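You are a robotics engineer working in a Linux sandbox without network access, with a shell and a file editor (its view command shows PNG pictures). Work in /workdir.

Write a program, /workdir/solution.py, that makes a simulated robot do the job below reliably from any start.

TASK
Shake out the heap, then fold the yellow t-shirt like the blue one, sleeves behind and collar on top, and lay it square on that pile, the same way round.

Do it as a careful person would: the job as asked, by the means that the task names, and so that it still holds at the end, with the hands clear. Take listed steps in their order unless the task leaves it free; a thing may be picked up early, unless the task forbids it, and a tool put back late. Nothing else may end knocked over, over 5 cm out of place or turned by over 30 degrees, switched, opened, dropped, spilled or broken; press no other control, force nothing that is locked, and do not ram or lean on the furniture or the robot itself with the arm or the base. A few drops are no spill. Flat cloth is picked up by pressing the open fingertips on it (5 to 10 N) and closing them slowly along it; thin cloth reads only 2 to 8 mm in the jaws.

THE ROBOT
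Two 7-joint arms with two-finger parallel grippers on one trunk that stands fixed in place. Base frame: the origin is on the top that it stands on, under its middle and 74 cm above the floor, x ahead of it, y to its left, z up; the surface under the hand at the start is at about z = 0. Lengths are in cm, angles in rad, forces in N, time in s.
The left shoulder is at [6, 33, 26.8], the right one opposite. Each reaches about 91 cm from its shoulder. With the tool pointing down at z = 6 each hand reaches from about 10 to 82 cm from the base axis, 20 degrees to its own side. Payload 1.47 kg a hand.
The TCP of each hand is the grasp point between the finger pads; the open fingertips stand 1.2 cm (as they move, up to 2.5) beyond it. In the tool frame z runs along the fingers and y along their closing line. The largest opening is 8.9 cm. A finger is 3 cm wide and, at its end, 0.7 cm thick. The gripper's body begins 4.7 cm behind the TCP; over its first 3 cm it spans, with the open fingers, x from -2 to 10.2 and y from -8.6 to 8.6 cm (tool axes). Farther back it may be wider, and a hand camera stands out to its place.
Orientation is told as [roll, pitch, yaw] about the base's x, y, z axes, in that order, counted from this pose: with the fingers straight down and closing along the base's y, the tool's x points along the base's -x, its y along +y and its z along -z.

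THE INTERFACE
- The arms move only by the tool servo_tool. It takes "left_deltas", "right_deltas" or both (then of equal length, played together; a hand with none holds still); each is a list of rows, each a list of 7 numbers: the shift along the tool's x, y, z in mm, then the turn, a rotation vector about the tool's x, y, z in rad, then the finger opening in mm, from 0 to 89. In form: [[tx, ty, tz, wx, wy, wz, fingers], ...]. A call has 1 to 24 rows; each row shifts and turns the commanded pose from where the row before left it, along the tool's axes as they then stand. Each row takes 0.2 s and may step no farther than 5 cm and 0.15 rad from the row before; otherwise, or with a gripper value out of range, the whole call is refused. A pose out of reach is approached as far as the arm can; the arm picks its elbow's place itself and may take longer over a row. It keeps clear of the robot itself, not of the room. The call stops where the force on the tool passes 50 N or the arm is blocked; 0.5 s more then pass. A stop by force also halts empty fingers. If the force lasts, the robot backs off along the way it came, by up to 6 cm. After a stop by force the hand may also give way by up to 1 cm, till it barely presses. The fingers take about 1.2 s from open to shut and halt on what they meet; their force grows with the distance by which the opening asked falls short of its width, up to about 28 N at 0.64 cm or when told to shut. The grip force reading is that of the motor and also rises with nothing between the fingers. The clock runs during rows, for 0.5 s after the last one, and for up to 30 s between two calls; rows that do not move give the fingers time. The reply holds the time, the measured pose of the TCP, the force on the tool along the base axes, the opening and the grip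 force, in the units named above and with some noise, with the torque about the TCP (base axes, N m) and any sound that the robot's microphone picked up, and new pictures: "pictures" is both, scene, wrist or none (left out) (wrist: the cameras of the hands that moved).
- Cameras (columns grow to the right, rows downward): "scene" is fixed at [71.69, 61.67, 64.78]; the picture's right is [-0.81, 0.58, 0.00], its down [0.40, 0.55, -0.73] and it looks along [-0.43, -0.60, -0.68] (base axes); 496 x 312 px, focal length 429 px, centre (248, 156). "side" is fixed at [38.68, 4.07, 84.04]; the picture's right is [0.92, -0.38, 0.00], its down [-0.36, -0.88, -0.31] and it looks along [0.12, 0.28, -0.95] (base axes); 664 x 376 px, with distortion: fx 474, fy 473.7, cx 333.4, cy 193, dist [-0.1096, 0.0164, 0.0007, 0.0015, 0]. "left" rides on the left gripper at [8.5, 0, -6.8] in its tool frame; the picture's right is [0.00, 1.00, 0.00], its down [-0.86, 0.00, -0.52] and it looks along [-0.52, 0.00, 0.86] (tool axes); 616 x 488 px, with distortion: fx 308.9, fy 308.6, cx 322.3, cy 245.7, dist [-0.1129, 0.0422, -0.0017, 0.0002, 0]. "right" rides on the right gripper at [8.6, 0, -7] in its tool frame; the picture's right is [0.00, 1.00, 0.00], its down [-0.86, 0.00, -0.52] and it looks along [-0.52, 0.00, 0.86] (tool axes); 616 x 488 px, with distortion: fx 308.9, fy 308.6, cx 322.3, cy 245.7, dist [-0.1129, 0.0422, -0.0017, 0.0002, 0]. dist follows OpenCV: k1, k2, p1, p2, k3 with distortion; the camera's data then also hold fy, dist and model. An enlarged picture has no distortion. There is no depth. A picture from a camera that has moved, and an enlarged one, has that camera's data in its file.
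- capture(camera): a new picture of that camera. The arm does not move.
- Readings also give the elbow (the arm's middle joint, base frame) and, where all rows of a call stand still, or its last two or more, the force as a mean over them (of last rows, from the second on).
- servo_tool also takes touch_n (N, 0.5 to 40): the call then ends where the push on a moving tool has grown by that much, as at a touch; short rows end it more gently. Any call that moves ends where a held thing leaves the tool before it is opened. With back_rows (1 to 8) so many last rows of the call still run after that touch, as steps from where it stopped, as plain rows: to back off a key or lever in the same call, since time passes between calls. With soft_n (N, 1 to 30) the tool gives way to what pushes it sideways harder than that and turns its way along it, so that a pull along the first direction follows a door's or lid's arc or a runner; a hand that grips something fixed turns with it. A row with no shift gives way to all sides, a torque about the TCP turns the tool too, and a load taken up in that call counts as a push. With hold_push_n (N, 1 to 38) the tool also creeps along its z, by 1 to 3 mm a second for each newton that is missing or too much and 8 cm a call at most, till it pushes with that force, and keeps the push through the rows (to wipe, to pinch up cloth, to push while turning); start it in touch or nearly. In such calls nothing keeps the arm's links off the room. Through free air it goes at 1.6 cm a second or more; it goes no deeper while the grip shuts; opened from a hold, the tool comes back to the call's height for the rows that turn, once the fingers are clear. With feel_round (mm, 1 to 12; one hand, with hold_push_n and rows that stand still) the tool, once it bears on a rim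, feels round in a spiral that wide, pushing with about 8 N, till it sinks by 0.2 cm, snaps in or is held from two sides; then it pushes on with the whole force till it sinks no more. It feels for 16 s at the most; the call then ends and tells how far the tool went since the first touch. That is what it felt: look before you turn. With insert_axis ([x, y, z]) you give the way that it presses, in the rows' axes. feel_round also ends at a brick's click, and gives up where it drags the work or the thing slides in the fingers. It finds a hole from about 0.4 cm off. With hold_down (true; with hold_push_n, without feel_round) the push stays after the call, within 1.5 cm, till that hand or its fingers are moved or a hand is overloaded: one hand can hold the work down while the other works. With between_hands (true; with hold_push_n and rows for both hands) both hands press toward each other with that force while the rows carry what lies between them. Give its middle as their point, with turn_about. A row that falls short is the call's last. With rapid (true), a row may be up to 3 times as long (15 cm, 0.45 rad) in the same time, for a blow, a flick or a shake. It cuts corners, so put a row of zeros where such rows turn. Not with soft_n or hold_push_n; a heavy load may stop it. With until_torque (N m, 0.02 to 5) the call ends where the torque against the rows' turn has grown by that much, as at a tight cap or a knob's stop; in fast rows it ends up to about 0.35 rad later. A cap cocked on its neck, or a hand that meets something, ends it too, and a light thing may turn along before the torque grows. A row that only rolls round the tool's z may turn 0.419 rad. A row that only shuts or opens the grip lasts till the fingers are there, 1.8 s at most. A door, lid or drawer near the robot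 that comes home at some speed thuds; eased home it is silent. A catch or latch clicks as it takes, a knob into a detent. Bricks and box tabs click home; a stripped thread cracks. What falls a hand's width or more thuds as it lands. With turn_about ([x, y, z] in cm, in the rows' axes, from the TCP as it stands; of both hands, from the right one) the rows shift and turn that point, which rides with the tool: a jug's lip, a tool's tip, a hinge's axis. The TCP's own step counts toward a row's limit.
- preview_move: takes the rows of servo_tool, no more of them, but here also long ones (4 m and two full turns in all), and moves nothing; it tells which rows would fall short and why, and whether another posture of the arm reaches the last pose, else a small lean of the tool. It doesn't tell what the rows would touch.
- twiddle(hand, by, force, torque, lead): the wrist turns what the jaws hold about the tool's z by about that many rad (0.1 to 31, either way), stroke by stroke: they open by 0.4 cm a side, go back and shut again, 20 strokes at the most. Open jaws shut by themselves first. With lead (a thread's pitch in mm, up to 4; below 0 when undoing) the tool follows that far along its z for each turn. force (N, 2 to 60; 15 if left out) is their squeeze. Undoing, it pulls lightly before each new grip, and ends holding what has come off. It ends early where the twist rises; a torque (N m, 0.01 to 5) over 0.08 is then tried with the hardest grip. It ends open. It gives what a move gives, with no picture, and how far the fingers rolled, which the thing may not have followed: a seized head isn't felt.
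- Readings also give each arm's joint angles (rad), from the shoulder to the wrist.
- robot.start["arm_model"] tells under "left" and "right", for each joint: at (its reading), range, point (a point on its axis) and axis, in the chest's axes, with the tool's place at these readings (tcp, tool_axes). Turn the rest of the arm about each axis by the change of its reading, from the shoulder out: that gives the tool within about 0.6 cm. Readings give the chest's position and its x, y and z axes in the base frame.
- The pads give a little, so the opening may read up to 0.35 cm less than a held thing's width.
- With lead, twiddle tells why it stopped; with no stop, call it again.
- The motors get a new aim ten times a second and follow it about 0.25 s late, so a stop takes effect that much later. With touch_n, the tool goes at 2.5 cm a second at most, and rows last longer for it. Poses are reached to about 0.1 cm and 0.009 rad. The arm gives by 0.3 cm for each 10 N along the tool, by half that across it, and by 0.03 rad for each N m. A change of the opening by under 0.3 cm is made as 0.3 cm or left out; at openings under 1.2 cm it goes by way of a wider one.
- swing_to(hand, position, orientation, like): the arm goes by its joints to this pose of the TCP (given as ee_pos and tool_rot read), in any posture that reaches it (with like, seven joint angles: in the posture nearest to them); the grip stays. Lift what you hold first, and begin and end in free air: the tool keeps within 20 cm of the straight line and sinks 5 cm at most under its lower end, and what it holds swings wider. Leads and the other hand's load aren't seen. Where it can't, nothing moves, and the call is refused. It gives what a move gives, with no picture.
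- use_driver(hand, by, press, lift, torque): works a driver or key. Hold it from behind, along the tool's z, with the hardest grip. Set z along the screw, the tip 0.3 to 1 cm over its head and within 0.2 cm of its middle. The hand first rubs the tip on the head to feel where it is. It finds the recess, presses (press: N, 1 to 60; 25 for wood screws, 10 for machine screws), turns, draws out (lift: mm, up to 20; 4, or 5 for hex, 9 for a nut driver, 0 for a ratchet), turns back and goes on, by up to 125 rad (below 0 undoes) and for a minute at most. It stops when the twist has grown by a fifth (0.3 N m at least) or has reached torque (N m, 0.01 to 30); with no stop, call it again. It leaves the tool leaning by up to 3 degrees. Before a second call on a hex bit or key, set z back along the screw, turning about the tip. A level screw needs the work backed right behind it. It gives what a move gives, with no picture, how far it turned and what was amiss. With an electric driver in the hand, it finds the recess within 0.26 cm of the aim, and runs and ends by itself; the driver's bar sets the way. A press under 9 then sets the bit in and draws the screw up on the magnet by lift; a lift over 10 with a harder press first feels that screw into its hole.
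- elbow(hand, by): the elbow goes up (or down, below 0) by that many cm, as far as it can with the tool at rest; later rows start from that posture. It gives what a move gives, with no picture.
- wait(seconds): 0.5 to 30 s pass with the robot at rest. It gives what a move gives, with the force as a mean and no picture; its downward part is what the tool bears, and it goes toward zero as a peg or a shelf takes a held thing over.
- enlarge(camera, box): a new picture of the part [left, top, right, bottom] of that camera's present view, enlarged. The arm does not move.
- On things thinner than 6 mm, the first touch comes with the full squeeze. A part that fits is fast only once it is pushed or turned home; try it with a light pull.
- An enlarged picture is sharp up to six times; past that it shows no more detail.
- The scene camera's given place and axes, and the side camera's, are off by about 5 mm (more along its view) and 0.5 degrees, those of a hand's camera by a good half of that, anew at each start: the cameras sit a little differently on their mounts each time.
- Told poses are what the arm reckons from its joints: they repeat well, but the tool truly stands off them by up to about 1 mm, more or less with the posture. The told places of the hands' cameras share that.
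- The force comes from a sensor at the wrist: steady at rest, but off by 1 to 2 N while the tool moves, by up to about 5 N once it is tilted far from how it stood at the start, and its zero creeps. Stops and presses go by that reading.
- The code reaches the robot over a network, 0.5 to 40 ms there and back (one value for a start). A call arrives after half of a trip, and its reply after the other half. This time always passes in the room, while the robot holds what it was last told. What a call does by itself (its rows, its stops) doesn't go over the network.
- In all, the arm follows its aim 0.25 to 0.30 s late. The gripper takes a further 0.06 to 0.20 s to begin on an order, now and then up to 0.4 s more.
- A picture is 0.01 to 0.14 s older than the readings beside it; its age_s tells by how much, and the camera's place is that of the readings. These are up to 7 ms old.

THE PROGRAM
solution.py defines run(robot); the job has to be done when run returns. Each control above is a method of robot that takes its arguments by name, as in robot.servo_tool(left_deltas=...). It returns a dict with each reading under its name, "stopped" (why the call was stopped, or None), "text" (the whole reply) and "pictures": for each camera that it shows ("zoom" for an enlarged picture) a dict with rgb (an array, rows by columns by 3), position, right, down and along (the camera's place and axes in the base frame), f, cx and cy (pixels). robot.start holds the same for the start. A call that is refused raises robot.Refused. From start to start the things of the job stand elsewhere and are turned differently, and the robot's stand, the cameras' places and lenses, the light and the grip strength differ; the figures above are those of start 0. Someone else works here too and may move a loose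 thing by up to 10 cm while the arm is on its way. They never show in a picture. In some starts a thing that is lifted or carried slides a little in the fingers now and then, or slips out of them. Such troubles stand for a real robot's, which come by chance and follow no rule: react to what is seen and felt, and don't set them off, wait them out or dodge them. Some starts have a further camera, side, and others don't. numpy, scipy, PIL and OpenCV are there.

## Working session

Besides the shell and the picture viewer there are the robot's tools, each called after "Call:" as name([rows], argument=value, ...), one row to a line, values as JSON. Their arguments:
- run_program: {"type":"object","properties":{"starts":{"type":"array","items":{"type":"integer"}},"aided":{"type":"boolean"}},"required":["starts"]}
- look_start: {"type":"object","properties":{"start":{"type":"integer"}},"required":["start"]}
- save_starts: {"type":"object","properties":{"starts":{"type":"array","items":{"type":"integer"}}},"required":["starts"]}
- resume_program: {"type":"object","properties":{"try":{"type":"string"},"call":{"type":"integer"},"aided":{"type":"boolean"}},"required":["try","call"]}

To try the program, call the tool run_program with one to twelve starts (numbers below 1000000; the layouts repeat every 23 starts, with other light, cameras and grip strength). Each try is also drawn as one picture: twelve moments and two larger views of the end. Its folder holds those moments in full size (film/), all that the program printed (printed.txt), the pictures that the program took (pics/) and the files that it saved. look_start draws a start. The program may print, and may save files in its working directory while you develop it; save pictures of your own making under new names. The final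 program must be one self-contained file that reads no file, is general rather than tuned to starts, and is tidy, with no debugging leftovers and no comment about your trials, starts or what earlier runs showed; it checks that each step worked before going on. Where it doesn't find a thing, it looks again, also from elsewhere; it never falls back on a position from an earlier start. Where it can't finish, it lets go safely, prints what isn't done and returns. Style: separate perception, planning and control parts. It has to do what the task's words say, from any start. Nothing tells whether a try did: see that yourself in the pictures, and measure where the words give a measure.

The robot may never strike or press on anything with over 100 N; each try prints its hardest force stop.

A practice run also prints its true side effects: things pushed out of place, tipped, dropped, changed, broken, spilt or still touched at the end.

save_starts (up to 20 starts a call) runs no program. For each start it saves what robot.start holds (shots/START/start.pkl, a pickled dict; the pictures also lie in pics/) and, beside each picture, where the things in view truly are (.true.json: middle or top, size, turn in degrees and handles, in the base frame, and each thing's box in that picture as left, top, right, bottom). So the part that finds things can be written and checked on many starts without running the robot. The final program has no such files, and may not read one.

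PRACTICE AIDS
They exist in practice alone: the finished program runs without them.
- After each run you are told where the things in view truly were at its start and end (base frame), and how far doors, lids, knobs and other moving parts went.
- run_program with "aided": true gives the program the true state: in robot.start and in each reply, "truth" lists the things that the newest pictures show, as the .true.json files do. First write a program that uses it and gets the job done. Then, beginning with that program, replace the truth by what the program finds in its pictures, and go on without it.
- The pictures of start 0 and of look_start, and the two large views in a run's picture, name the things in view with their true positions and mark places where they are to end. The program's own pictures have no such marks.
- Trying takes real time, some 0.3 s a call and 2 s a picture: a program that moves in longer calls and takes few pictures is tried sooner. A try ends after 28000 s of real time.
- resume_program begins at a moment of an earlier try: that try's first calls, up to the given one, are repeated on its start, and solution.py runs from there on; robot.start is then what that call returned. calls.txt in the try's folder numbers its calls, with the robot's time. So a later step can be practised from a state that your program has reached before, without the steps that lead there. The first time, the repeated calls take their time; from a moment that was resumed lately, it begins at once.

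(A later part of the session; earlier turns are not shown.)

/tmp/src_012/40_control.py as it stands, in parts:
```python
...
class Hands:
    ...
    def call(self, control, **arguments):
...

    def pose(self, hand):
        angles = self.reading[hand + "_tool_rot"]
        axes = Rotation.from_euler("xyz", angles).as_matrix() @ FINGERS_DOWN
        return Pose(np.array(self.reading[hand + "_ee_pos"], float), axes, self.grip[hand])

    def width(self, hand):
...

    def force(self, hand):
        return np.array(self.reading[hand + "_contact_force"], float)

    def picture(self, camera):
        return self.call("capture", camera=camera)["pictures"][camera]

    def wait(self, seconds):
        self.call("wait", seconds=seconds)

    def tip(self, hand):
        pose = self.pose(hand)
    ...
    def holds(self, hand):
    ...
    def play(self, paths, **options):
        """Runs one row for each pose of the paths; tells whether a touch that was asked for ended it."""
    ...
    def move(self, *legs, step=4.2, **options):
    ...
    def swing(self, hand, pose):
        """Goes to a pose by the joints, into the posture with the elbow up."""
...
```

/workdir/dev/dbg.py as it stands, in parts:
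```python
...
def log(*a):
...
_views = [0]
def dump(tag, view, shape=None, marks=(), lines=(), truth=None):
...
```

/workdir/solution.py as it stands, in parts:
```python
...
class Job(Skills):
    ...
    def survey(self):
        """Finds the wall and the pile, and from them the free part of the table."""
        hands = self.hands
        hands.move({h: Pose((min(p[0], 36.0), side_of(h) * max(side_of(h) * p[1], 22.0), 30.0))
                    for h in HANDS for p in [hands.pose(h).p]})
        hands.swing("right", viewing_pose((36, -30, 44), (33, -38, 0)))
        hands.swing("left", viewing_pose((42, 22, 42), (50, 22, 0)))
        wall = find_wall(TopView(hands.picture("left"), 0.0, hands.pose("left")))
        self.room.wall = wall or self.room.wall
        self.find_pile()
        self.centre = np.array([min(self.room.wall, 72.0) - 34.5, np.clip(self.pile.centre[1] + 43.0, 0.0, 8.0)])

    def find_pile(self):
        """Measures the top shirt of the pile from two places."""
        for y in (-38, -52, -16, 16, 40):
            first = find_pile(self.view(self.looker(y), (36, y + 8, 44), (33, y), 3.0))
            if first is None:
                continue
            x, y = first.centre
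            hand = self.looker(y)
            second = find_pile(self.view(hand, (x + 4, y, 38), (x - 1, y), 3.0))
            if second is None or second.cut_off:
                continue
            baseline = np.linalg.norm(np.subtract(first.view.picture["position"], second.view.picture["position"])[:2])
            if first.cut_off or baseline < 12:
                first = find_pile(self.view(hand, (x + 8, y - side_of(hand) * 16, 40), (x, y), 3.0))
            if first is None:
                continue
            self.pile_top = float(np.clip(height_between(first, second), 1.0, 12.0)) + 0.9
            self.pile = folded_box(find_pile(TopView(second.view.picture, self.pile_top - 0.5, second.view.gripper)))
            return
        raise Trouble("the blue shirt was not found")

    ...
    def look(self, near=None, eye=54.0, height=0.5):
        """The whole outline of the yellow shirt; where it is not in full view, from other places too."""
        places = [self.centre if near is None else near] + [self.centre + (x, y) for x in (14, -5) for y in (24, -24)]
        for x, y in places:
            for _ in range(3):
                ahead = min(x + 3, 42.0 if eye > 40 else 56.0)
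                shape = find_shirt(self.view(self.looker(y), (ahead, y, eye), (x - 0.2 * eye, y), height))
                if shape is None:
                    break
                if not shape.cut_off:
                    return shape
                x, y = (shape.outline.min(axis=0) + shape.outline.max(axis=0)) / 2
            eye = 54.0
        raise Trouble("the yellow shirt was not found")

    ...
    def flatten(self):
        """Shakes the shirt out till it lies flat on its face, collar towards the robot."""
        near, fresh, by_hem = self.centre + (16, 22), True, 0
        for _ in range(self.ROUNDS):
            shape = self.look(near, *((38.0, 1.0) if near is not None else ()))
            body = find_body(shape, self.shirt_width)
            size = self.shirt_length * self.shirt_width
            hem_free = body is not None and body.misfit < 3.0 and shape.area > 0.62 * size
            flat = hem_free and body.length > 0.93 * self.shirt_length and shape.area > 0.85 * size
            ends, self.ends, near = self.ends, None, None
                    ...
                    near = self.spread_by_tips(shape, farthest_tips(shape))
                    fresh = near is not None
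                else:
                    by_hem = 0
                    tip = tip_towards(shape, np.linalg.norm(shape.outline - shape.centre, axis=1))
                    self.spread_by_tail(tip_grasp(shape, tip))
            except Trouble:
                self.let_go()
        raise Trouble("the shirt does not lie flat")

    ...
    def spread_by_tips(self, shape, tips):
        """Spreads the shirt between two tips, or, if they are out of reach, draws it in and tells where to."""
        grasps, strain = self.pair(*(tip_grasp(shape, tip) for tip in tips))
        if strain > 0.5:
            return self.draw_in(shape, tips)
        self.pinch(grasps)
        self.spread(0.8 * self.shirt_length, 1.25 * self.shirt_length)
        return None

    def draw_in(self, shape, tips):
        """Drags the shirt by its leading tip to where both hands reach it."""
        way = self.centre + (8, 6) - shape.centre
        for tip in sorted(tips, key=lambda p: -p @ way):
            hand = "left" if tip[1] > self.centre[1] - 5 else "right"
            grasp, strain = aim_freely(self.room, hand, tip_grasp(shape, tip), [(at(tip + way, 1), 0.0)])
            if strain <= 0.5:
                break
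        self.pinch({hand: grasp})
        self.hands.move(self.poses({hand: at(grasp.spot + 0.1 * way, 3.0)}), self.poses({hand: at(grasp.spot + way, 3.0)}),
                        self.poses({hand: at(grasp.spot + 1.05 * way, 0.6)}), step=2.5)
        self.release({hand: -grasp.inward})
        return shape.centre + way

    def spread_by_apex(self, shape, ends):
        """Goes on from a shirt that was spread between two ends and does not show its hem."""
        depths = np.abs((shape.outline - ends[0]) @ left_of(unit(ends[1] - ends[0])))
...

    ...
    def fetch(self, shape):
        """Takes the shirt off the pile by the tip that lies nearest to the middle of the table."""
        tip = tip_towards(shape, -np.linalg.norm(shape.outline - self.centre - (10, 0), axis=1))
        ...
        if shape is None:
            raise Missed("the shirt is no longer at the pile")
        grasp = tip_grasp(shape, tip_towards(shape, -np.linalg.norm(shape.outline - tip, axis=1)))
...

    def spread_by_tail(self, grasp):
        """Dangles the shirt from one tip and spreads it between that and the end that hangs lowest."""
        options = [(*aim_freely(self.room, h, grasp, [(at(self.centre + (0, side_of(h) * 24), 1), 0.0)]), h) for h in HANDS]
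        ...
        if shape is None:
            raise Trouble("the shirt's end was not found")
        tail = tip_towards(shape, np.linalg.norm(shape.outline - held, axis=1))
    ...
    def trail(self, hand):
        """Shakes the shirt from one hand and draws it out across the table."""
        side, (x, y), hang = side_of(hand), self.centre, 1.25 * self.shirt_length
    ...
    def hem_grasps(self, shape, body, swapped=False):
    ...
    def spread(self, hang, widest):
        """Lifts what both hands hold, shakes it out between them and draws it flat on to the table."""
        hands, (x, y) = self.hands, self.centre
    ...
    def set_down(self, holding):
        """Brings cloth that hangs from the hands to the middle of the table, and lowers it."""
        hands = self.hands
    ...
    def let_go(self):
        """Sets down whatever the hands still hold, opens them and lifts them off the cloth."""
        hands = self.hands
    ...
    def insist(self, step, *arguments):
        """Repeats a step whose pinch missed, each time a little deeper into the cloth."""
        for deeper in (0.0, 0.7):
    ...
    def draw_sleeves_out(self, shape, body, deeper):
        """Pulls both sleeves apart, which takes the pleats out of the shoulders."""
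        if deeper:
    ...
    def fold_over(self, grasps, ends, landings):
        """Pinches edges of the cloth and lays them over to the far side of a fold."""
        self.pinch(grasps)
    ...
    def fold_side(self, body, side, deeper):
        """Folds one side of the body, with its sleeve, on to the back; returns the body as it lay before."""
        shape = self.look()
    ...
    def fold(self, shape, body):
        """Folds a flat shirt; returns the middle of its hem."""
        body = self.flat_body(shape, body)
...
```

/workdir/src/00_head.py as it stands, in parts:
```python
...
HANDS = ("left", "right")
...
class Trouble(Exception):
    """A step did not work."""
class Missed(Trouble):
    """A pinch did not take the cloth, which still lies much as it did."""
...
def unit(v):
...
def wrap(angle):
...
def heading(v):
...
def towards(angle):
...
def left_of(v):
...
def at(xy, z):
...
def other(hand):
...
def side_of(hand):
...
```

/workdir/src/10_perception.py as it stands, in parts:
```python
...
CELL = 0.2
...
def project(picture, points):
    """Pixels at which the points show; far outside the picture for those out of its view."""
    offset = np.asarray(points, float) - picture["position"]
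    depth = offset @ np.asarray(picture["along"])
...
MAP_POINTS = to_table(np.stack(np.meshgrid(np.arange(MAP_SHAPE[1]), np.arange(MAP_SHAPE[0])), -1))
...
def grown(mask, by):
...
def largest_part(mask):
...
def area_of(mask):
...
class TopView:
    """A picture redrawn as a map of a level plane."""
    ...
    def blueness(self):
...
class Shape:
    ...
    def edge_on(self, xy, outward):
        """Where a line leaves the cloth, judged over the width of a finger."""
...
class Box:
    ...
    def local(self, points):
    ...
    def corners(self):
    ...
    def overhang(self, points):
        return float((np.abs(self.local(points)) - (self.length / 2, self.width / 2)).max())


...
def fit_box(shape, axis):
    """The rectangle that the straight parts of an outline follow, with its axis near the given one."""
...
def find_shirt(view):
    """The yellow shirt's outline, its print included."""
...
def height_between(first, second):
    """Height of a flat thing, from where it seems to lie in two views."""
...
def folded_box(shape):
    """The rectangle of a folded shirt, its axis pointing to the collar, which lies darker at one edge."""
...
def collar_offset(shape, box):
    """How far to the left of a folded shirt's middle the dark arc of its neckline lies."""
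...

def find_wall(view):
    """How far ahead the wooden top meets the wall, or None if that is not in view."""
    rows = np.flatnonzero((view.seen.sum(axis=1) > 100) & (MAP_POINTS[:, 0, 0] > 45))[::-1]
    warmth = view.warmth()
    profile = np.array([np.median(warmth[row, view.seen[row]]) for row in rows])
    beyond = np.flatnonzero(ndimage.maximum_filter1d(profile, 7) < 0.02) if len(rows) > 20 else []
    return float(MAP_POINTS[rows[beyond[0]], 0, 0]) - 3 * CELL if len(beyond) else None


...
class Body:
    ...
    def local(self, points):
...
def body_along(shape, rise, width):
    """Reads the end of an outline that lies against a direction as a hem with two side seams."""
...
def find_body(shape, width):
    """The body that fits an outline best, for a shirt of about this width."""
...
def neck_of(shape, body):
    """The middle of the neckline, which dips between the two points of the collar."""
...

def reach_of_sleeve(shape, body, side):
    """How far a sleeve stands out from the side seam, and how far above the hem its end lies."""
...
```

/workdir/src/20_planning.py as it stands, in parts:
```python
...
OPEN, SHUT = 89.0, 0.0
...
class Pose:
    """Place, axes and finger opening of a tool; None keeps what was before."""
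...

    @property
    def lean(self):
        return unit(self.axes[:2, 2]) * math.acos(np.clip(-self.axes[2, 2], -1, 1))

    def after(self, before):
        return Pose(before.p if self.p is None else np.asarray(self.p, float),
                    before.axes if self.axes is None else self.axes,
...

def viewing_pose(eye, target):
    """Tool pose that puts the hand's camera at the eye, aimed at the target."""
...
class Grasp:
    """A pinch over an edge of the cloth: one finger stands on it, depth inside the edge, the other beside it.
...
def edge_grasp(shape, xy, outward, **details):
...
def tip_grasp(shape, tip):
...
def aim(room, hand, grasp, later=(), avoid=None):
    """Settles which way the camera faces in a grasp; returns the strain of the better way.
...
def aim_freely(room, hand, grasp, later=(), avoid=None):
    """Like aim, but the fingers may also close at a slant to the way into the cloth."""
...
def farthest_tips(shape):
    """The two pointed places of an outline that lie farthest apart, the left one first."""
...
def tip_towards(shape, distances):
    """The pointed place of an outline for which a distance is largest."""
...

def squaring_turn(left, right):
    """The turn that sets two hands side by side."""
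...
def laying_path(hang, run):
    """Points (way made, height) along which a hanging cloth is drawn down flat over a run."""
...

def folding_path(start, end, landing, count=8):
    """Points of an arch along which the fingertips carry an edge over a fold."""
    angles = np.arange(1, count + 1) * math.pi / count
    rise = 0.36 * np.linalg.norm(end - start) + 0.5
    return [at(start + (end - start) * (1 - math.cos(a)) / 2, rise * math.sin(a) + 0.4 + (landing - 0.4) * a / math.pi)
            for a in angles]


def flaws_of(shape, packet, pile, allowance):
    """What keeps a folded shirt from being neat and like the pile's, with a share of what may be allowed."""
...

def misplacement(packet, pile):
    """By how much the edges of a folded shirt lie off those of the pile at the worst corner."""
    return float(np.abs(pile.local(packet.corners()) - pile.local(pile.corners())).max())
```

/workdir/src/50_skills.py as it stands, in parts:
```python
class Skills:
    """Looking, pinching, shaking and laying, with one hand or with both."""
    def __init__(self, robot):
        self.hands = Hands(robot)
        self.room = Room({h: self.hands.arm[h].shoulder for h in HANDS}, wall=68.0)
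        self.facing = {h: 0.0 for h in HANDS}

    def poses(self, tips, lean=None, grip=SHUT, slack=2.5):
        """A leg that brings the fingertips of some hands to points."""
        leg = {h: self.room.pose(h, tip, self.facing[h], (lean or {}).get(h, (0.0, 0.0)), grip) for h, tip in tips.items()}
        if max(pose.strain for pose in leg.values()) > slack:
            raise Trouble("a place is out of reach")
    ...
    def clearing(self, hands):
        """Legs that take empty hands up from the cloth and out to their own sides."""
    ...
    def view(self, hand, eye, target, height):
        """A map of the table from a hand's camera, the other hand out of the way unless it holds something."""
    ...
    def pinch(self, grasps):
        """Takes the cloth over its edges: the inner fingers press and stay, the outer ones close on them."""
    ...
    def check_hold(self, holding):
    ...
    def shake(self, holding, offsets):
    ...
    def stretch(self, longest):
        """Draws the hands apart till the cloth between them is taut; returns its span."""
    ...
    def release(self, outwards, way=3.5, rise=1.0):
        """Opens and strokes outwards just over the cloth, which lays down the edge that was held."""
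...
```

```bash
cd /workdir && rm -rf /tmp/src_015 && cp -r src /tmp/src_015 && python3 - <<'EOF'
import re
def sub(path, old, new, count=1):
    s=open(path).read(); assert s.count(old)>=1,(path,old); open(path,'w').write(s.replace(old,new,count))
P='src/10_perception.py'
sub(P,'''def find_wall(view):
    """How far ahead the wooden top meets the wall, or None if that is not in view."""
    rows = np.flatnonzero((view.seen.sum(axis=1) > 100) & (MAP_POINTS[:, 0, 0] > 45))[::-1]
    warmth = view.warmth()
    profile = np.array([np.median(warmth[row, view.seen[row]]) for row in rows])
    beyond = np.flatnonzero(ndimage.maximum_filter1d(profile, 7) < 0.02) if len(rows) > 20 else []
    return float(MAP_POINTS[rows[beyond[0]], 0, 0]) - 3 * CELL if len(beyond) else None
''','''def uncovered_pile(shape):
    """Points of the pile that show beside a shirt that lies on it."""
    return MAP_POINTS[largest_part(grown((shape.view.blueness() > 0.2) & ~shape.mask, -0.4))]


def free_depth(view):
    """How far ahead the wooden top is seen to go: up to the wall, or to the end of the view."""
    rows = np.flatnonzero((view.seen.sum(axis=1) > 100) & (MAP_POINTS[:, 0, 0] > 45))[::-1]
    if len(rows) < 20:
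        return 0.0
    warmth = view.warmth()
    profile = np.array([np.median(warmth[row, view.seen[row]]) for row in rows])
    beyond = np.flatnonzero(ndimage.maximum_filter1d(profile, 7) < 0.02)
    return float(MAP_POINTS[rows[beyond[0] if len(beyond) else -1], 0, 0]) - 3 * CELL
''')
sub(P,'''def reach_of_sleeve(''','''def refit_body(shape, body):
    """Finds a flat body again in a new outline, its axis through the middle of the neck."""
    expected = body.width
    for _ in range(2):
        found, skew = body_along(shape, body.rise, body.width)
        if found is None or found.misfit > 8 or abs(found.width - expected) > 4.0:
            raise Trouble("the shirt does not lie as it should for the next fold")
        body = replace(found, rise=unit(found.rise + left_of(found.rise) * np.clip(skew, -0.1, 0.1)))
    return replace(body, rise=unit(neck_of(shape, body) - body.hem))


def refit_folded_body(shape, body, side, width):
    """Finds a body again of which only one side is still open, and which is about this wide now."""
    rest = refit_body(shape, replace(body, width=width))
    body = replace(body, hem=rest.point(0.0, side * (rest.width - body.width) / 2))
    return replace(body, rise=unit(neck_of(shape, body) - body.hem))


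def reach_of_sleeve(''')
sub(P,'''        return float((np.abs(self.local(points)) - (self.length / 2, self.width / 2)).max())
''','''        return float((np.abs(self.local(points)) - (self.length / 2, self.width / 2)).max(initial=-np.inf))

    def contains(self, points):
        return (np.abs(self.local(points)) < (self.length / 2, self.width / 2)).all(axis=-1)
''')

L='src/20_planning.py'
s=open(L).read()
s=s[:s.index('def flaws_of(')]
s=s.replace('''def squaring_turn(''','''def hem_grasps(shape, body):
    """Grasps at the two corners of the hem, the left one first."""
    grasps = [edge_grasp(shape, body.point(5.0, side * (body.width / 2 - 2.3)), -body.rise) for side in (1, -1)]
    return sorted(grasps, key=lambda grasp: -grasp.edge[1])


def sleeve_grasp(shape, body, side, deeper):
    reach, up = reach_of_sleeve(shape, body, side)
    up = np.clip(up, 0.6 * body.length, 0.76 * body.length)
    return edge_grasp(shape, body.point(up), left_of(body.rise) * side, depth=np.clip(reach - 0.5, 1.8, 2.4) + deeper)


def corner_lines(shape, box, along):
    """For each hand, a point just inside its side of a folded shirt whose axis points away from the robot."""
    lengthwise, across = box.local(shape.points).T
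    band = across[np.abs(lengthwise - along) < 1.0]
    if not len(band):
        raise Trouble("the shirt has lost its shape")
    middle, half = (band.max() + band.min()) / 2, max(np.ptp(band) / 2 - 2.1, 6.4)
    return {h: box.point(along, middle + side_of(h) * half) for h in HANDS}


def side_fold(room, shape, body, side, width, deeper):
    """Grasps at a sleeve and at the hem, and where they go to fold that side in to a width."""
    outward, line = left_of(body.rise) * side, width / 2 - 0.15 + 0.2 * side
    near = "left" if outward[1] > 0 else "right"
    grasps = {near: sleeve_grasp(shape, body, side, deeper),
              other(near): edge_grasp(shape, body.point(2.6), outward, depth=2.0 + deeper)}
    heights = {near: 1.5 if side > 0 else 2.1, other(near): 1.5}
    ends = {h: at(grasp.spot - 2 * outward * (side * body.local(grasp.spot)[1] - line), heights[h])
            for h, grasp in grasps.items()}
    for hand, grasp in grasps.items():
        aim(room, hand, grasp, [(ends[hand], 0.0)], grasps[other(hand)].spot)
    return grasps, ends


def half_fold(shape, strip, deeper):
    """Grasps at the shoulders of a strip, and where they go so as to end just short of its hem."""
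    grasps, ends = {}, {}
    for hand, point in corner_lines(shape, strip, 4.5 - strip.length / 2).items():
        side = side_of(hand)
        slant = heading(strip.axis) - side * 0.2
        grasps[hand] = grasp = Grasp(shape.edge_on(point, -strip.axis), towards(slant), 2.8 + deeper, thickness=0.5,
                                     facing=slant + side * math.pi / 2, lean=-left_of(strip.axis) * side * 0.1)
        ends[hand] = at(strip.point(strip.length / 2 - grasp.depth - 1.0, strip.local(grasp.spot)[1]), 2.3)
    return grasps, ends


def corner_grasps(shape, packet, hem, reaching, deeper):
    """Grasps at the two corners by the collar that take the hem underneath too.

    Both cameras face the pile, and the hand that has to reach across to it leans away from the other.
    """
    facing, grasps = heading(packet.axis) - side_of(reaching) * math.pi / 2, {}
    for hand, point in corner_lines(shape, packet, packet.length / 2 - 4.5).items():
        edge = shape.edge_on(point, packet.axis)
        depth = 4.0 + deeper + np.clip((edge - hem) @ packet.axis, 0.0, 2.0)
        grasps[hand] = Grasp(edge, -packet.axis, depth, gap=1.8, thickness=0.9, least=0.42, facing=facing,
                             lean=towards(facing) * (0.3 if hand == reaching else -0.05))
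    return grasps


def squaring_turn(''')
s=s.replace('''def folding_path(start, end, landing, count=8):
    """Points of an arch along which the fingertips carry an edge over a fold."""
    angles = np.arange(1, count + 1) * math.pi / count
    rise = 0.36 * np.linalg.norm(end - start) + 0.5
    return [at(start + (end - start) * (1 - math.cos(a)) / 2, rise * math.sin(a) + 0.4 + (landing - 0.4) * a / math.pi)
            for a in angles]
''','''def folding_path(start, end, count=8):
    """Points of an arch along which the fingertips carry an edge over a fold."""
    rise = 0.36 * np.linalg.norm(end[:2] - start) + 0.5
    return [at(start + (end[:2] - start) * (1 - math.cos(a)) / 2, rise * math.sin(a) + 0.4 + (end[2] - 0.4) * a / math.pi)
            for a in np.arange(1, count + 1) * math.pi / count]
''')
s+='''def misplacement(packet, pile):
    """By how much the edges of a folded shirt lie off those of the pile at the worst corner."""
    return float(np.abs(pile.local(packet.corners()) - pile.local(pile.corners())).max())


def folding_flaws(shape, packet, pile):
    """The ways in which a folded shirt may be untidy, each with its share of what is allowed."""
    roundness = max(np.linalg.norm(shape.outline - corner, axis=1).min() for corner in packet.corners())
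    return {"it differs from the pile in size": max(abs(packet.length - pile.length), abs(packet.width - pile.width)) / 2.5,
            "something sticks out": packet.overhang(shape.outline) / 1.4,
            "it is not square": roundness / 3.2,
            "its collar is not in the middle": abs(collar_offset(shape, packet)) / 3.2,
            "its front is not on top": 20.0 / max(shape.printed, 1.0)}


def stacking_flaws(shape, packet, pile):
    off = max(misplacement(packet, pile), packet.overhang(uncovered_pile(shape)))
    return {**folding_flaws(shape, packet, pile), "it does not lie square on the pile": off / 2.5}


def reject(flaws, allowance):
    found = [flaw for flaw, share in flaws.items() if share > allowance]
    if found:
        raise Trouble("the folded shirt is not right: " + ", ".join(found))
'''
open(L,'w').write(s)

C='src/40_control.py'
sub(C,'''    def force(self, hand):
        return np.array(self.reading[hand + "_contact_force"], float)

''','')
sub(C,'''    def wait(self, seconds):
        self.call("wait", seconds=seconds)

''','')
sub(C,'''    def pose(self, hand):
        angles''','''    @property
    def time(self):
        return self.reading["t"]

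    def pose(self, hand):
        angles''')
K='src/50_skills.py'
sub(K,'wall=68.0','wall=math.inf')
sub(K,'''    def poses(self, tips, lean=None, grip=SHUT, slack=2.5):
        """A leg that brings the fingertips of some hands to points."""
        leg = {h: self.room.pose(h, tip, self.facing[h], (lean or {}).get(h, (0.0, 0.0)), grip) for h, tip in tips.items()}
''','''    def poses(self, tips, lean=None, grip=SHUT, slack=2.5, facing=None):
        """A leg that brings the fingertips of some hands to points."""
        facing, lean = facing or self.facing, lean or dict.fromkeys(tips, (0.0, 0.0))
        leg = {h: self.room.pose(h, tip, facing[h], lean[h], grip) for h, tip in tips.items()}
''')
EOF
cat > src/60_job.py <<'EOF'


# ----------------------------------------------------------------------------- the job

ATTEMPTS, SPREADS = 5, 12
LAST_ATTEMPT_S, LAST_SPREAD_S = 1100.0, 1600.0


class Job(Skills):
    """The steps of the task; each looks first, checks what the one before has left and ends with empty hands."""

    def __init__(self, robot):
        super().__init__(robot)
        self.pile = self.pile_top = self.centre = self.ends = None
        self.shaken = False

    @property
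    def shirt_length(self):
        return 2 * self.pile.length + 1.0

    @property
    def shirt_width(self):
        return 0.75 * self.shirt_length

    # ---- finding things

    def survey(self):
        """Finds the wall and the pile, and from them the free part of the table."""
        hands = self.hands
        starts = {h: hands.pose(h).p for h in HANDS}
        hands.move({h: Pose((min(p[0], 36.0), side_of(h) * max(side_of(h) * p[1], 22.0), 30.0)) for h, p in starts.items()})
        hands.swing("right", viewing_pose((36, -30, 44), (33, -38, 0)))
        self.find_wall()
        self.find_pile()
        self.centre = np.array([min(self.room.wall, 72.0) - 34.5, np.clip(self.pile.centre[1] + 43.0, 0.0, 8.0)])

    def find_wall(self):
        for y in (22, 4, 34):
            self.hands.swing("left", viewing_pose((42, y, 42), (50, y, 0)))
            depth = free_depth(TopView(self.hands.picture("left"), 0.0, self.hands.pose("left")))
            if depth > 62:
                self.room.wall = depth
                return
        raise Trouble("no free table was found to fold the shirt on")

    def find_pile(self):
        """Measures the top shirt of the pile from two places."""
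        for y in (-38, -52, -16, 16, 40):
            first = find_pile(self.view(hand_for(y), (36, y + 8, 44), (33, y), 3.0))
            if first is None:
                continue
            x, y = first.centre
            hand = hand_for(y)
            second = find_pile(self.view(hand, (x + 4, y, 38), (x - 1, y), 3.0))
            if second is None or second.cut_off:
                continue
            baseline = np.linalg.norm(np.subtract(first.view.picture["position"], second.view.picture["position"])[:2])
            if first.cut_off or baseline < 12:
                first = find_pile(self.view(hand, (x + 8, y - side_of(hand) * 16, 40), (x, y), 3.0))
            if first is None:
                continue
            top = float(np.clip(height_between(first, second), 1.0, 12.0)) + 0.9
            outline = find_pile(TopView(second.view.picture, top - 0.5, second.view.gripper))
            if outline is not None:
                self.pile, self.pile_top = folded_box(outline), top
                return
        raise Trouble("the blue shirt was not found")

    def look(self, near=None, eye=54.0, height=0.5):
        """The whole outline of the yellow shirt; where it is not in full view, from other places too."""
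        places = [self.centre if near is None else near] + [self.centre + (x, y) for x in (14, -5) for y in (24, -24)]
        for x, y in places:
            for _ in range(3):
                ahead = min(x + 3, 42.0 if eye > 40 else 56.0)
                shape = find_shirt(self.view(hand_for(y), (ahead, y, eye), (x - 0.2 * eye, y), height))
                if shape is None:
                    break
                if not shape.cut_off:
                    return shape
                x, y = (shape.outline.min(axis=0) + shape.outline.max(axis=0)) / 2
            eye = 54.0
        raise Trouble("the yellow shirt was not found")

    def look_at_packet(self, near, axis, floor):
        shape = self.look(near, 36.0 + floor / 2, floor + 2.0)
        return shape, fit_box(shape, axis)

    # ---- shaking out

    def flatten(self):
        """Shakes the shirt out till it lies flat on its face, collar towards the robot."""
        heaped, by_hem = not self.shaken, 0
        near = self.centre + (16, 22) if heaped else None
        size = self.shirt_length * self.shirt_width
        for _ in range(SPREADS):
            shape = self.look() if near is None else self.look(near, 38.0, 1.0)
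            body = find_body(shape, self.shirt_width)
            hem_free = body is not None and body.misfit < 3.0 and shape.area > 0.62 * size
            flat = hem_free and body.length > 0.93 * self.shirt_length and shape.area > 0.85 * size
            face_up, on_pile = shape.printed >= 15, area_of(self.pile.contains(shape.points)) > 4
            ends, self.ends, near = self.ends, None, None
            if flat and self.shaken and not face_up and not on_pile and body.rise[0] < -0.95:
                if by_hem > 2 or min(reach_of_sleeve(shape, body, side)[0] for side in (1, -1)) > 1.5:
                    return shape, body
            if self.hands.time > LAST_SPREAD_S:
                break
            try:
                if on_pile:
                    heaped, by_hem = False, 0
                    self.fetch(shape)
                elif flat and face_up and body.rise[0] < -0.7:
                    self.turn_round(shape, body)
                elif flat or hem_free and by_hem < 2:
                    self.spread_by_hem(*hem_grasps(shape, body))
                    by_hem += 1
                elif ends is not None:
                    by_hem = 0
                    self.spread_by_apex(shape, ends)
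                elif heaped:
                    near = self.spread_by_tips(shape, farthest_tips(shape))
                    heaped = near is not None
                else:
                    by_hem = 0
                    tip = tip_towards(shape, np.linalg.norm(shape.outline - shape.centre, axis=1))
                    self.spread_by_tail(tip_grasp(shape, tip))
            except Trouble:
                self.let_go()
        raise Trouble("the shirt does not lie flat")

    def spread_by_tips(self, shape, tips):
        """Spreads the shirt between two tips, or, if they are out of reach, draws it in and tells where to."""
        left, right = (tip_grasp(shape, tip) for tip in tips)
        by, grasps = squaring_turn(left.spot, right.spot), {}
        for hand, grasp, rival in (("left", left, right), ("right", right, left)):
            later = [((x, self.centre[1] + side_of(hand) * 18, z), by) for x, z in ((15, 35), (55, 1))]
            grasps[hand], strain = aim_freely(self.room, hand, grasp, later, rival.spot)
            if strain > 0.5:
                return self.draw_in(shape, tips)
        self.pinch(grasps)
        self.spread(0.8 * self.shirt_length, 1.25 * self.shirt_length)
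        return None

    def draw_in(self, shape, tips):
        """Drags the shirt by its leading tip to where both hands reach it."""
        way = self.centre + (8, 6) - shape.centre
        for tip in sorted(tips, key=lambda p: -p @ way):
            hand = "left" if tip[1] > self.centre[1] - 5 else "right"
            grasp, strain = aim_freely(self.room, hand, tip_grasp(shape, tip), [(at(tip + way, 1), 0.0)])
            if strain <= 0.5:
                break
        self.pinch({hand: grasp})
        self.hands.move(*(self.poses({hand: at(grasp.spot + share * way, z)})
                          for share, z in ((0.1, 3.0), (1.0, 3.0), (1.05, 0.6))), step=2.5)
        self.release({hand: -grasp.inward})
        return shape.centre + way

    def spread_by_apex(self, shape, ends):
        """Goes on from a shirt that was spread between two ends and does not show its hem."""
        depths = np.abs((shape.outline - ends[0]) @ left_of(unit(ends[1] - ends[0])))
        apex = tip_towards(shape, depths)
        if depths.max() > 0.55 * self.shirt_length and np.linalg.norm(ends[1] - ends[0]) > 0.95 * self.shirt_length:
            far = tip_towards(shape, np.linalg.norm(shape.outline - apex, axis=1))
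            self.spread_by_tips(shape, sorted((apex, far), key=lambda p: -p[1]))
        else:
            self.spread_by_tail(tip_grasp(shape, apex))

    def fetch(self, shape):
        """Takes the shirt off the pile by the tip that lies nearest to the middle of the table."""
        tip = tip_towards(shape, -np.linalg.norm(shape.outline - self.centre - (10, 0), axis=1))
        shape = find_shirt(self.view(hand_for(tip[1]), at(tip, 42), tip - (6, 0), self.pile_top))
        if shape is None:
            raise Missed("the shirt is no longer at the pile")
        grasp = tip_grasp(shape, tip_towards(shape, -np.linalg.norm(shape.outline - tip, axis=1)))
        self.spread_by_tail(replace(grasp, floor=self.pile_top if self.pile.overhang(grasp.spot) < 3.0 else 0.0))

    def spread_by_tail(self, grasp):
        """Dangles the shirt from one tip and spreads it between that and the end that hangs lowest."""
        options = [(*aim_freely(self.room, h, grasp, [(at(self.centre + (0, side_of(h) * 24), 1), 0.0)]), h) for h in HANDS]
        grasp, _, hand = min(options, key=lambda o: o[1] - 0.01 * side_of(o[2]) * (grasp.edge[1] - self.centre[1]))
        self.pinch({hand: grasp})
        self.trail(hand)
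        helper, held = other(hand), self.hands.tip(hand)[:2]
        x, y = self.centre + (0, side_of(helper) * 12)
        shape = find_shirt(self.view(helper, (x + 3, y, 42), (x - 3, y), 0.8))
        if shape is None:
            raise Trouble("the shirt's end was not found")
        distances = np.linalg.norm(shape.outline - held, axis=1)
        if distances.max() < 22:
            raise Trouble("the shirt did not unfold")
        self.pinch({helper: aim_freely(self.room, helper, tip_grasp(shape, tip_towards(shape, distances)))[0]})
        self.spread(0.8 * self.shirt_length, 1.25 * self.shirt_length)

    def trail(self, hand):
        """Shakes the shirt from one hand and draws it out across the table."""
        side, (x, y), hang = side_of(hand), self.centre, 1.25 * self.shirt_length
        start, lean = self.hands.tip(hand), {hand: (0.35, -side * 0.75)}
        up = self.poses({hand: at(start + 0.1 * (at(self.centre, 0) - start), max(start[2], 14.0))})
        self.facing[hand] = -side * 1.0
        self.hands.move({**up, other(hand): self.rest(other(hand))}, self.poses({hand: (x, y + side * 4, 34)}),
                        self.poses({hand: (x, y - side * 10, hang + 1)}, lean))
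        self.shake([hand], [(0, 0, 5), (0, 0, 5), (0, 0, -5), (0, 0, -5)] * 3 + [(0, 0, 0)] * 2)
        self.facing[hand] = -side * math.pi / 2
        self.hands.move(self.poses({hand: (x, y - side * 22, hang - 4)}, lean),
                        self.poses({hand: (x + 2, y + side * 4, 18)}), self.poses({hand: (x + 3, y + side * 24, 2)}))
        self.check_hold([hand])

    def spread_by_hem(self, left, right):
        span, by = np.linalg.norm(left.spot - right.spot), squaring_turn(left.spot, right.spot)
        if not 22 < span < self.shirt_width + 3:
            raise Trouble("the corners of the hem were not found")
        for hand, grasp, rival in (("left", left, right), ("right", right, left)):
            later = [((x, self.centre[1] + side_of(hand) * 14, z), by) for x, z in ((12, 42), (56, 1))]
            aim(self.room, hand, grasp, later, rival.spot)
        self.pinch({"left": left, "right": right})
        self.spread(self.shirt_length - 2.0, span + 2.6)

    def turn_round(self, shape, body):
        """Lays the hem down a quarter turn round, and spreads the shirt with the hands on the other corners."""
        left, right = (replace(grasp, facing=heading(grasp.inward) - math.pi / 2) for grasp in hem_grasps(shape, body))
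        self.pinch({"left": left, "right": right})
        middle, line, x = (left.spot + right.spot) / 2, left.spot - right.spot, self.centre[0]

        def both(point, angle):
            half = at(towards(angle) * (np.linalg.norm(line) - 1.0) / 2, 0.0)
            self.facing = dict.fromkeys(HANDS, angle)
            return self.poses({h: np.add(point, half * side_of(h)) for h in HANDS})

        hang = self.shirt_length - 2.0
        self.hands.move(both(at(middle - (3, 0), 10.0), heading(line)), both((x - 2, 2, hang), math.pi / 2),
                        both((x - 5, 0, hang), 1.0), both((x - 6, 0, hang), 0.5), both((x - 6, 2, hang), 0.0),
                        both((x - 2, 6, 28), 0.0), both((x - 1, 6, 14), 0.0), both((x - 1, 0, 5), 0.0),
                        both((x - 1, -7, 0.7), 0.0))
        self.check_hold(HANDS)
        far, near = (self.hands.tip(h)[:2] for h in HANDS)
        outward = towards(-math.pi / 2)
        self.release(dict.fromkeys(HANDS, outward), 4.5, 0.2)
        shape = self.look()
        self.spread_by_hem(*(edge_grasp(shape, end, outward) for end in (near, far)))

    def spread(self, hang, widest):
        """Lifts what both hands hold, shakes it out between them and draws it flat on to the table."""
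        hands, (x, y) = self.hands, self.centre
        tips = {h: hands.tip(h) for h in HANDS}
        middle = (tips["left"] + tips["right"]) / 2
        span = np.linalg.norm((tips["left"] - tips["right"])[:2]) - 0.6

        def both(ahead, z):
            return self.poses({h: (ahead, y + side_of(h) * span / 2, z) for h in HANDS})

        inwards = 0.1 * (at(self.centre, 0) - middle)
        up = self.poses({h: at(0.98 * tip + 0.02 * middle + inwards, 10.0) for h, tip in tips.items()})
        by = squaring_turn(tips["left"], tips["right"])
        self.facing = {h: facing + by for h, facing in self.facing.items()}
        hands.move(up, both(0.3 * middle[0] + 0.7 * x, 20.0), both(x - 7, hang + 2))
        for _ in range(2):
            span = self.stretch(widest) - 0.5
            self.shake(HANDS, [(5, 0, 3), (5, 0, 3), (-5, 0, -2), (-5, 0, -2)] * 2 + [(0, 0, 0)] * 2)
            if span > 0.8 * widest:
                break
        self.shaken = True
        end = x + self.shirt_length / 2 - 2.0
        start = max(12.0, end - hang - 8.0)
        hands.move(both(start, hang + 2), *(both(start + way, z + 0.7) for way, z in laying_path(hang, end - start)))
        self.check_hold(HANDS)
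        self.ends = [hands.tip(h)[:2] for h in HANDS]
        self.release(dict.fromkeys(HANDS, towards(0.0)), 4.5, 0.2)

    def set_down(self, holding):
        """Brings cloth that hangs from the hands to the middle of the table, and lowers it."""
        hands = self.hands
        middle = np.mean([hands.tip(h) for h in holding], axis=0)
        if middle[2] > 12 and len(holding) == 1:
            free = other(holding[0])
            hands.move(*self.clearing([free]), {free: self.rest(free)})
            self.trail(holding[0])
        elif middle[2] > 12:
            hands.move(*({h: Pose(hands.pose(h).p + at(self.centre + (ahead, 0), z) - middle) for h in holding}
                         for ahead, z in ((0, middle[2]), (12, 5.0))))

    def let_go(self):
        """Sets down whatever the hands still hold, opens them and lifts them off the cloth."""
        hands = self.hands
        holding = [h for h in HANDS if hands.holds(h)]
        with suppress(Trouble):
            hands.play({h: [replace(hands.pose(h), grip=SHUT if h in holding else 40.0)] for h in HANDS})
            if holding:
                self.set_down(holding)
        with suppress(Trouble):
            hands.play({h: [replace(hands.pose(h), grip=40.0)] * 2 for h in HANDS})
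            hands.move({h: Pose(at(hands.pose(h).p, max(18.0, hands.pose(h).p[2]))) for h in HANDS})

    # ---- folding

    @staticmethod
    def insist(step, *arguments):
        """Repeats a step whose pinch missed, each time a little deeper into the cloth."""
        for deeper in (0.0, 0.7):
            with suppress(Missed):
                return step(*arguments, deeper)
        return step(*arguments, 1.4)

    def fold(self, shape, body):
        """Folds a flat shirt; returns the middle of its hem."""
        body = refit_body(shape, body)
        self.ends = None
        self.insist(self.draw_sleeves_out, shape, body)
        for side in (1, -1):
            body = self.insist(self.fold_side, body, side)
        return self.insist(self.fold_in_half, body.rise)

    def draw_sleeves_out(self, shape, body, deeper):
        """Pulls both sleeves apart, which takes the pleats out of the shoulders."""
        if deeper:
            shape = self.look()
        sides = {"left": -1, "right": 1}
        grasps = {h: sleeve_grasp(shape, body, side, deeper) for h, side in sides.items()}
        for hand, grasp in grasps.items():
            aim(self.room, hand, grasp)
        self.pinch(grasps)
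        self.hands.move(self.poses({h: at(grasp.spot, 1.3) for h, grasp in grasps.items()}))
        self.hands.move(self.poses({h: at(body.point(0.73 * body.length, side * 0.545 * self.shirt_length), 0.8)
                                    for h, side in sides.items()}), step=0.5, touch_n=2.5)
        self.check_hold(HANDS)
        self.release({h: left_of(body.rise) * side for h, side in sides.items()}, 3.5, 0.4)

    def fold_over(self, grasps, ends):
        """Pinches edges of the cloth and lays them over to the far side of a fold."""
        self.pinch(grasps)
        paths = {h: folding_path(grasp.spot, ends[h]) for h, grasp in grasps.items()}
        lean = {h: grasp.lean for h, grasp in grasps.items()}
        self.hands.move(*(self.poses(dict(zip(paths, points)), lean) for points in zip(*paths.values())), step=3.0)
        self.check_hold(grasps)
        self.release({h: unit(ends[h][:2] - grasp.spot) for h, grasp in grasps.items()})

    def fold_side(self, body, side, deeper):
        """Folds one side of the body, with its sleeve, on to the back; returns the body as it lay before."""
        shape = self.look()
        if side > 0:
            body = refit_body(shape, body)
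        else:
            body = refit_folded_body(shape, body, side, (body.width + self.pile.width) / 2)
        self.fold_over(*side_fold(self.room, shape, body, side, self.pile.width, deeper))
        return body

    def fold_in_half(self, rise, deeper):
        """Lays the shoulders over on to the hem; returns the middle of that."""
        shape = self.look(height=1.0)
        strip = fit_box(shape, -rise)
        if abs(strip.width - self.pile.width) > 3.0 or strip.length < 0.9 * self.shirt_length:
            raise Trouble("the sides are not folded in to the width of the pile")
        self.fold_over(*half_fold(shape, strip, deeper))
        return strip.point(strip.length / 2)

    # ---- stacking

    def stack(self, hem):
        """Lays the folded shirt on the pile, pats it down and checks the result."""
        self.find_pile()
        self.insist(self.lay_on_pile, hem)
        shape, packet = self.look_at_packet(self.pile.centre, self.pile.axis, self.pile_top)
        reject(stacking_flaws(shape, packet, self.pile), 1.4)
        self.pat(packet)
        shape, packet = self.look_at_packet(self.pile.centre, self.pile.axis, self.pile_top)
        reject(stacking_flaws(shape, packet, self.pile), 1.0)

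    def lay_on_pile(self, hem, deeper):
        """Lifts the folded shirt by two corners and draws it flat on to the pile."""
        pile, reaching = self.pile, other(hand_for(self.pile.centre[1]))
        shape, packet = self.look_at_packet(hem - (pile.length / 2, 0), towards(0.0), 0.0)
        reject(folding_flaws(shape, packet, pile), 1.2)
        grasps = corner_grasps(shape, packet, hem, reaching, deeper)
        spots = {h: packet.local(grasp.spot) for h, grasp in grasps.items()}
        hang = np.mean([along for along, _ in spots.values()]) + packet.length / 2
        clear, across_pile = self.pile_top + hang + 4.0, heading(pile.axis) - side_of(reaching) * math.pi / 2

        def over_table(back, z):
            tips = {h: at(grasp.spot - packet.axis * back, z) for h, grasp in grasps.items()}
            return self.poses(tips, {h: grasp.lean for h, grasp in grasps.items()})

        def over_pile(back, z, tilt):
            """Both hands lean away from the table's edge, and by the tilt also away from the robot."""
            tips = {h: at(pile.point(along + 0.6 - back, across), z) for h, (along, across) in spots.items()}
            lean = {h: towards(across_pile) * (0.5 if h == reaching else 0.3) - pile.axis * tilt for h in HANDS}
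            return self.poses(tips, lean, facing=dict.fromkeys(HANDS, across_pile))

        flying = [over_pile(0.3 * hang, clear, 0.3), over_pile(hang, clear, 0.55)]
        laying = [over_pile(hang - way, self.pile_top + 1.3 + z, 0.55 * z / hang) for way, z in laying_path(hang, hang)]
        self.approach(grasps, reaching)
        self.pinch(grasps)
        self.hands.move(over_table(0.08 * hang, 0.3 * hang), over_table(0.6 * hang, hang), over_table(0.7 * hang, clear),
                        *flying, step=3.0)
        self.check_hold(HANDS)
        self.hands.move(*laying, step=2.0)
        self.check_hold(HANDS)
        self.facing = dict.fromkeys(HANDS, across_pile)
        self.release(dict.fromkeys(HANDS, pile.axis), 4.5, 1.3)

    def approach(self, grasps, first):
        """Brings the hands close to their grasps one after the other, the second by its joints with the elbow up."""
        near = {h: self.room.pose(h, at(grasp.spot + (-3, side_of(h) * 9), 14.0), grasp.facing, grip=OPEN)
                for h, grasp in grasps.items()}
        self.hands.move({first: near[first]})
        with suppress(Trouble):
            self.hands.swing(other(first), near[other(first)])

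    def pat(self, packet):
        """Presses the folded shirt down, spot by spot, with the open fingertips."""
        hand, facing = hand_for(packet.centre[1]), heading(packet.axis)

        def over(spot, height):
            return {hand: self.room.pose(hand, at(spot, self.pile_top + height), facing, grip=55.0)}

        leaving = []
        for along in (-0.39, -0.13, 0.13, 0.39):
            for across in (-0.22, 0.22):
                spot = packet.point(along * packet.length, across * packet.width)
                self.hands.move(*leaving, over(spot, 6.5), over(spot, 1.1), step=3.0)
                leaving = [over(spot, 6.5)]
        self.hands.move(*leaving, step=3.0)


def run(robot):
    job = Job(robot)
    try:
        job.survey()
    except Trouble as trouble:
        print(f"Nothing is done: {trouble}.")
        return
    for _ in range(ATTEMPTS):
        try:
            job.stack(job.fold(*job.flatten()))
            print("The yellow shirt lies folded on the pile.")
            return
        except Trouble as trouble:
            print(f"A step failed: {trouble}.")
            job.let_go()
        if job.hands.time > LAST_ATTEMPT_S:
            break
    print("Not done: the yellow shirt does not lie neatly folded on the pile.")
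EOF
python3 - <<'EOF'
s=open('/workdir/src/20_planning.py').read()
s=s.replace('''def viewing_pose(''','''def hand_for(y):
    """The hand that works alone at a place this far to the left."""
    return "right" if y < -15 else "left"


def viewing_pose(''')
open('/workdir/src/20_planning.py','w').write(s)
EOF
cat > dev/dbg2.py <<'EOF'
def _wrap(name):
    f = getattr(Job, name)
    def g(s, *a, **k):
        log("==", name, *[x for x in a if isinstance(x, (int, float, str))])
        try: r = f(s, *a, **k)
        except Trouble as e:
            log("== trouble in", name, e); raise
        if name == "find_pile": log("pile", s.pile.centre, s.pile.axis, s.pile.length, s.pile.width, s.pile_top, "wall", s.room.wall)
        return r
    setattr(Job, name, g)
for _n in [n for n in vars(Job) if n.startswith(("spread", "draw", "fold_side", "fold_in", "find_pile", "fetch", "trail", "turn", "let_go", "set_down", "lay", "pat", "stack"))]: _wrap(_n)
_look = Job.look
def _looked(s, *a, **k):
    shape = _look(s, *a, **k)
    b = find_body(shape, s.shirt_width)
    log("== look", _views[0] + 1, "top", (s.hands.truth or {}).get("top_z"), "area", shape.area, "print", shape.printed, *(("w", b.width, "l", b.length, "m", b.misfit, "rise", b.rise, "hem", b.hem) if b else ()))
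    dump("look", shape.view, shape, truth=s.hands.truth)
    return shape
Job.look = _looked
_lap = Job.look_at_packet
def _lapped(s, near, axis, floor):
    shape, p = _lap(s, near, axis, floor)
    f = stacking_flaws(shape, p, s.pile) if floor else folding_flaws(shape, p, s.pile)
    log("check", "pile" if floor else "table", s.pile.local(p.centre) if floor else p.centre, wrap(heading(p.axis) - heading(axis)), p.length, p.width, "size/out/square/collar/front/place", np.array(list(f.values())), "top", (s.hands.truth or {}).get("top_z"))
    return shape, p
Job.look_at_packet = _lapped
_pinch = Skills.pinch
def _pinched(s, grasps):
    for h, g in grasps.items(): log("== pinch", h, g.edge, g.inward, "facing", float(g.facing))
    return _pinch(s, grasps)
Skills.pinch = _pinched
EOF
sh mk.sh dev/dbg2.py && python3 dev/mock.py 3 && SEQ=heap,T,flat,flat,side1,strip,packet,done python3 dev/mock.py 5 && cat /tmp/mock_start5/log.txt | grep -v "^#" | cut -c1-200
```

```text
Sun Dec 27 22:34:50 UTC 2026
call 1 left reach [33.8 31.7 33.8] [ 0.  0. -1.] 0.4 [ 0.1  -0.68 -0.03  2.32 -0.02  1.51 -3.05]
call 46 arms right [26.6  7.4 10.9] 0.3
call 47 arms right [26.6  7.4 11. ] 0.3
call 53 arms right [55.7 -1.4 10.9] -0.0
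call 54 arms right [55.7 -1.4 11. ] 0.0
A step failed: the folded shirt is not right: its collar is not in the middle, its front is not on top.
call 78 left high [36.1 -8.4 62.1] [27.7  9.6 80.3]
call 101 right high [36.1  8.4 62.1] [27.7 -9.6 80.3]
call 118 right high [36.1  8.4 62.1] [27.7 -9.6 80.3]
call 135 right high [36.1  8.4 62.1] [27.7 -9.6 80.3]
call 152 right high [36.1  8.4 62.1] [27.7 -9.6 80.3]
call 169 right high [36.1  8.4 62.1] [27.7 -9.6 80.3]
call 186 right high [36.1  8.4 62.1] [27.7 -9.6 80.3]
call 203 right high [36.1  8.4 62.1] [27.7 -9.6 80.3]
call 220 right high [36.1  8.4 62.1] [27.7 -9.6 80.3]
call 237 right high [36.1  8.4 62.1] [27.7 -9.6 80.3]
call 254 right high [36.1  8.4 62.1] [27.7 -9.6 80.3]
call 271 right high [36.1  8.4 62.1] [27.7 -9.6 80.3]
A step failed: the shirt does not lie flat.
call 291 right high [36.1  8.4 62.1] [27.7 -9.6 80.3]
call 308 right high [36.1  8.4 62.1] [27.7 -9.6 80.3]
call 325 right high [36.1  8.4 62.1] [27.7 -9.6 80.3]
call 342 right high [36.1  8.4 62.1] [27.7 -9.6 80.3]
call 359 right high [36.1  8.4 62.1] [27.7 -9.6 80.3]
call 376 right high [36.1  8.4 62.1] [27.7 -9.6 80.3]
call 393 right high [36.1  8.4 62.1] [27.7 -9.6 80.3]
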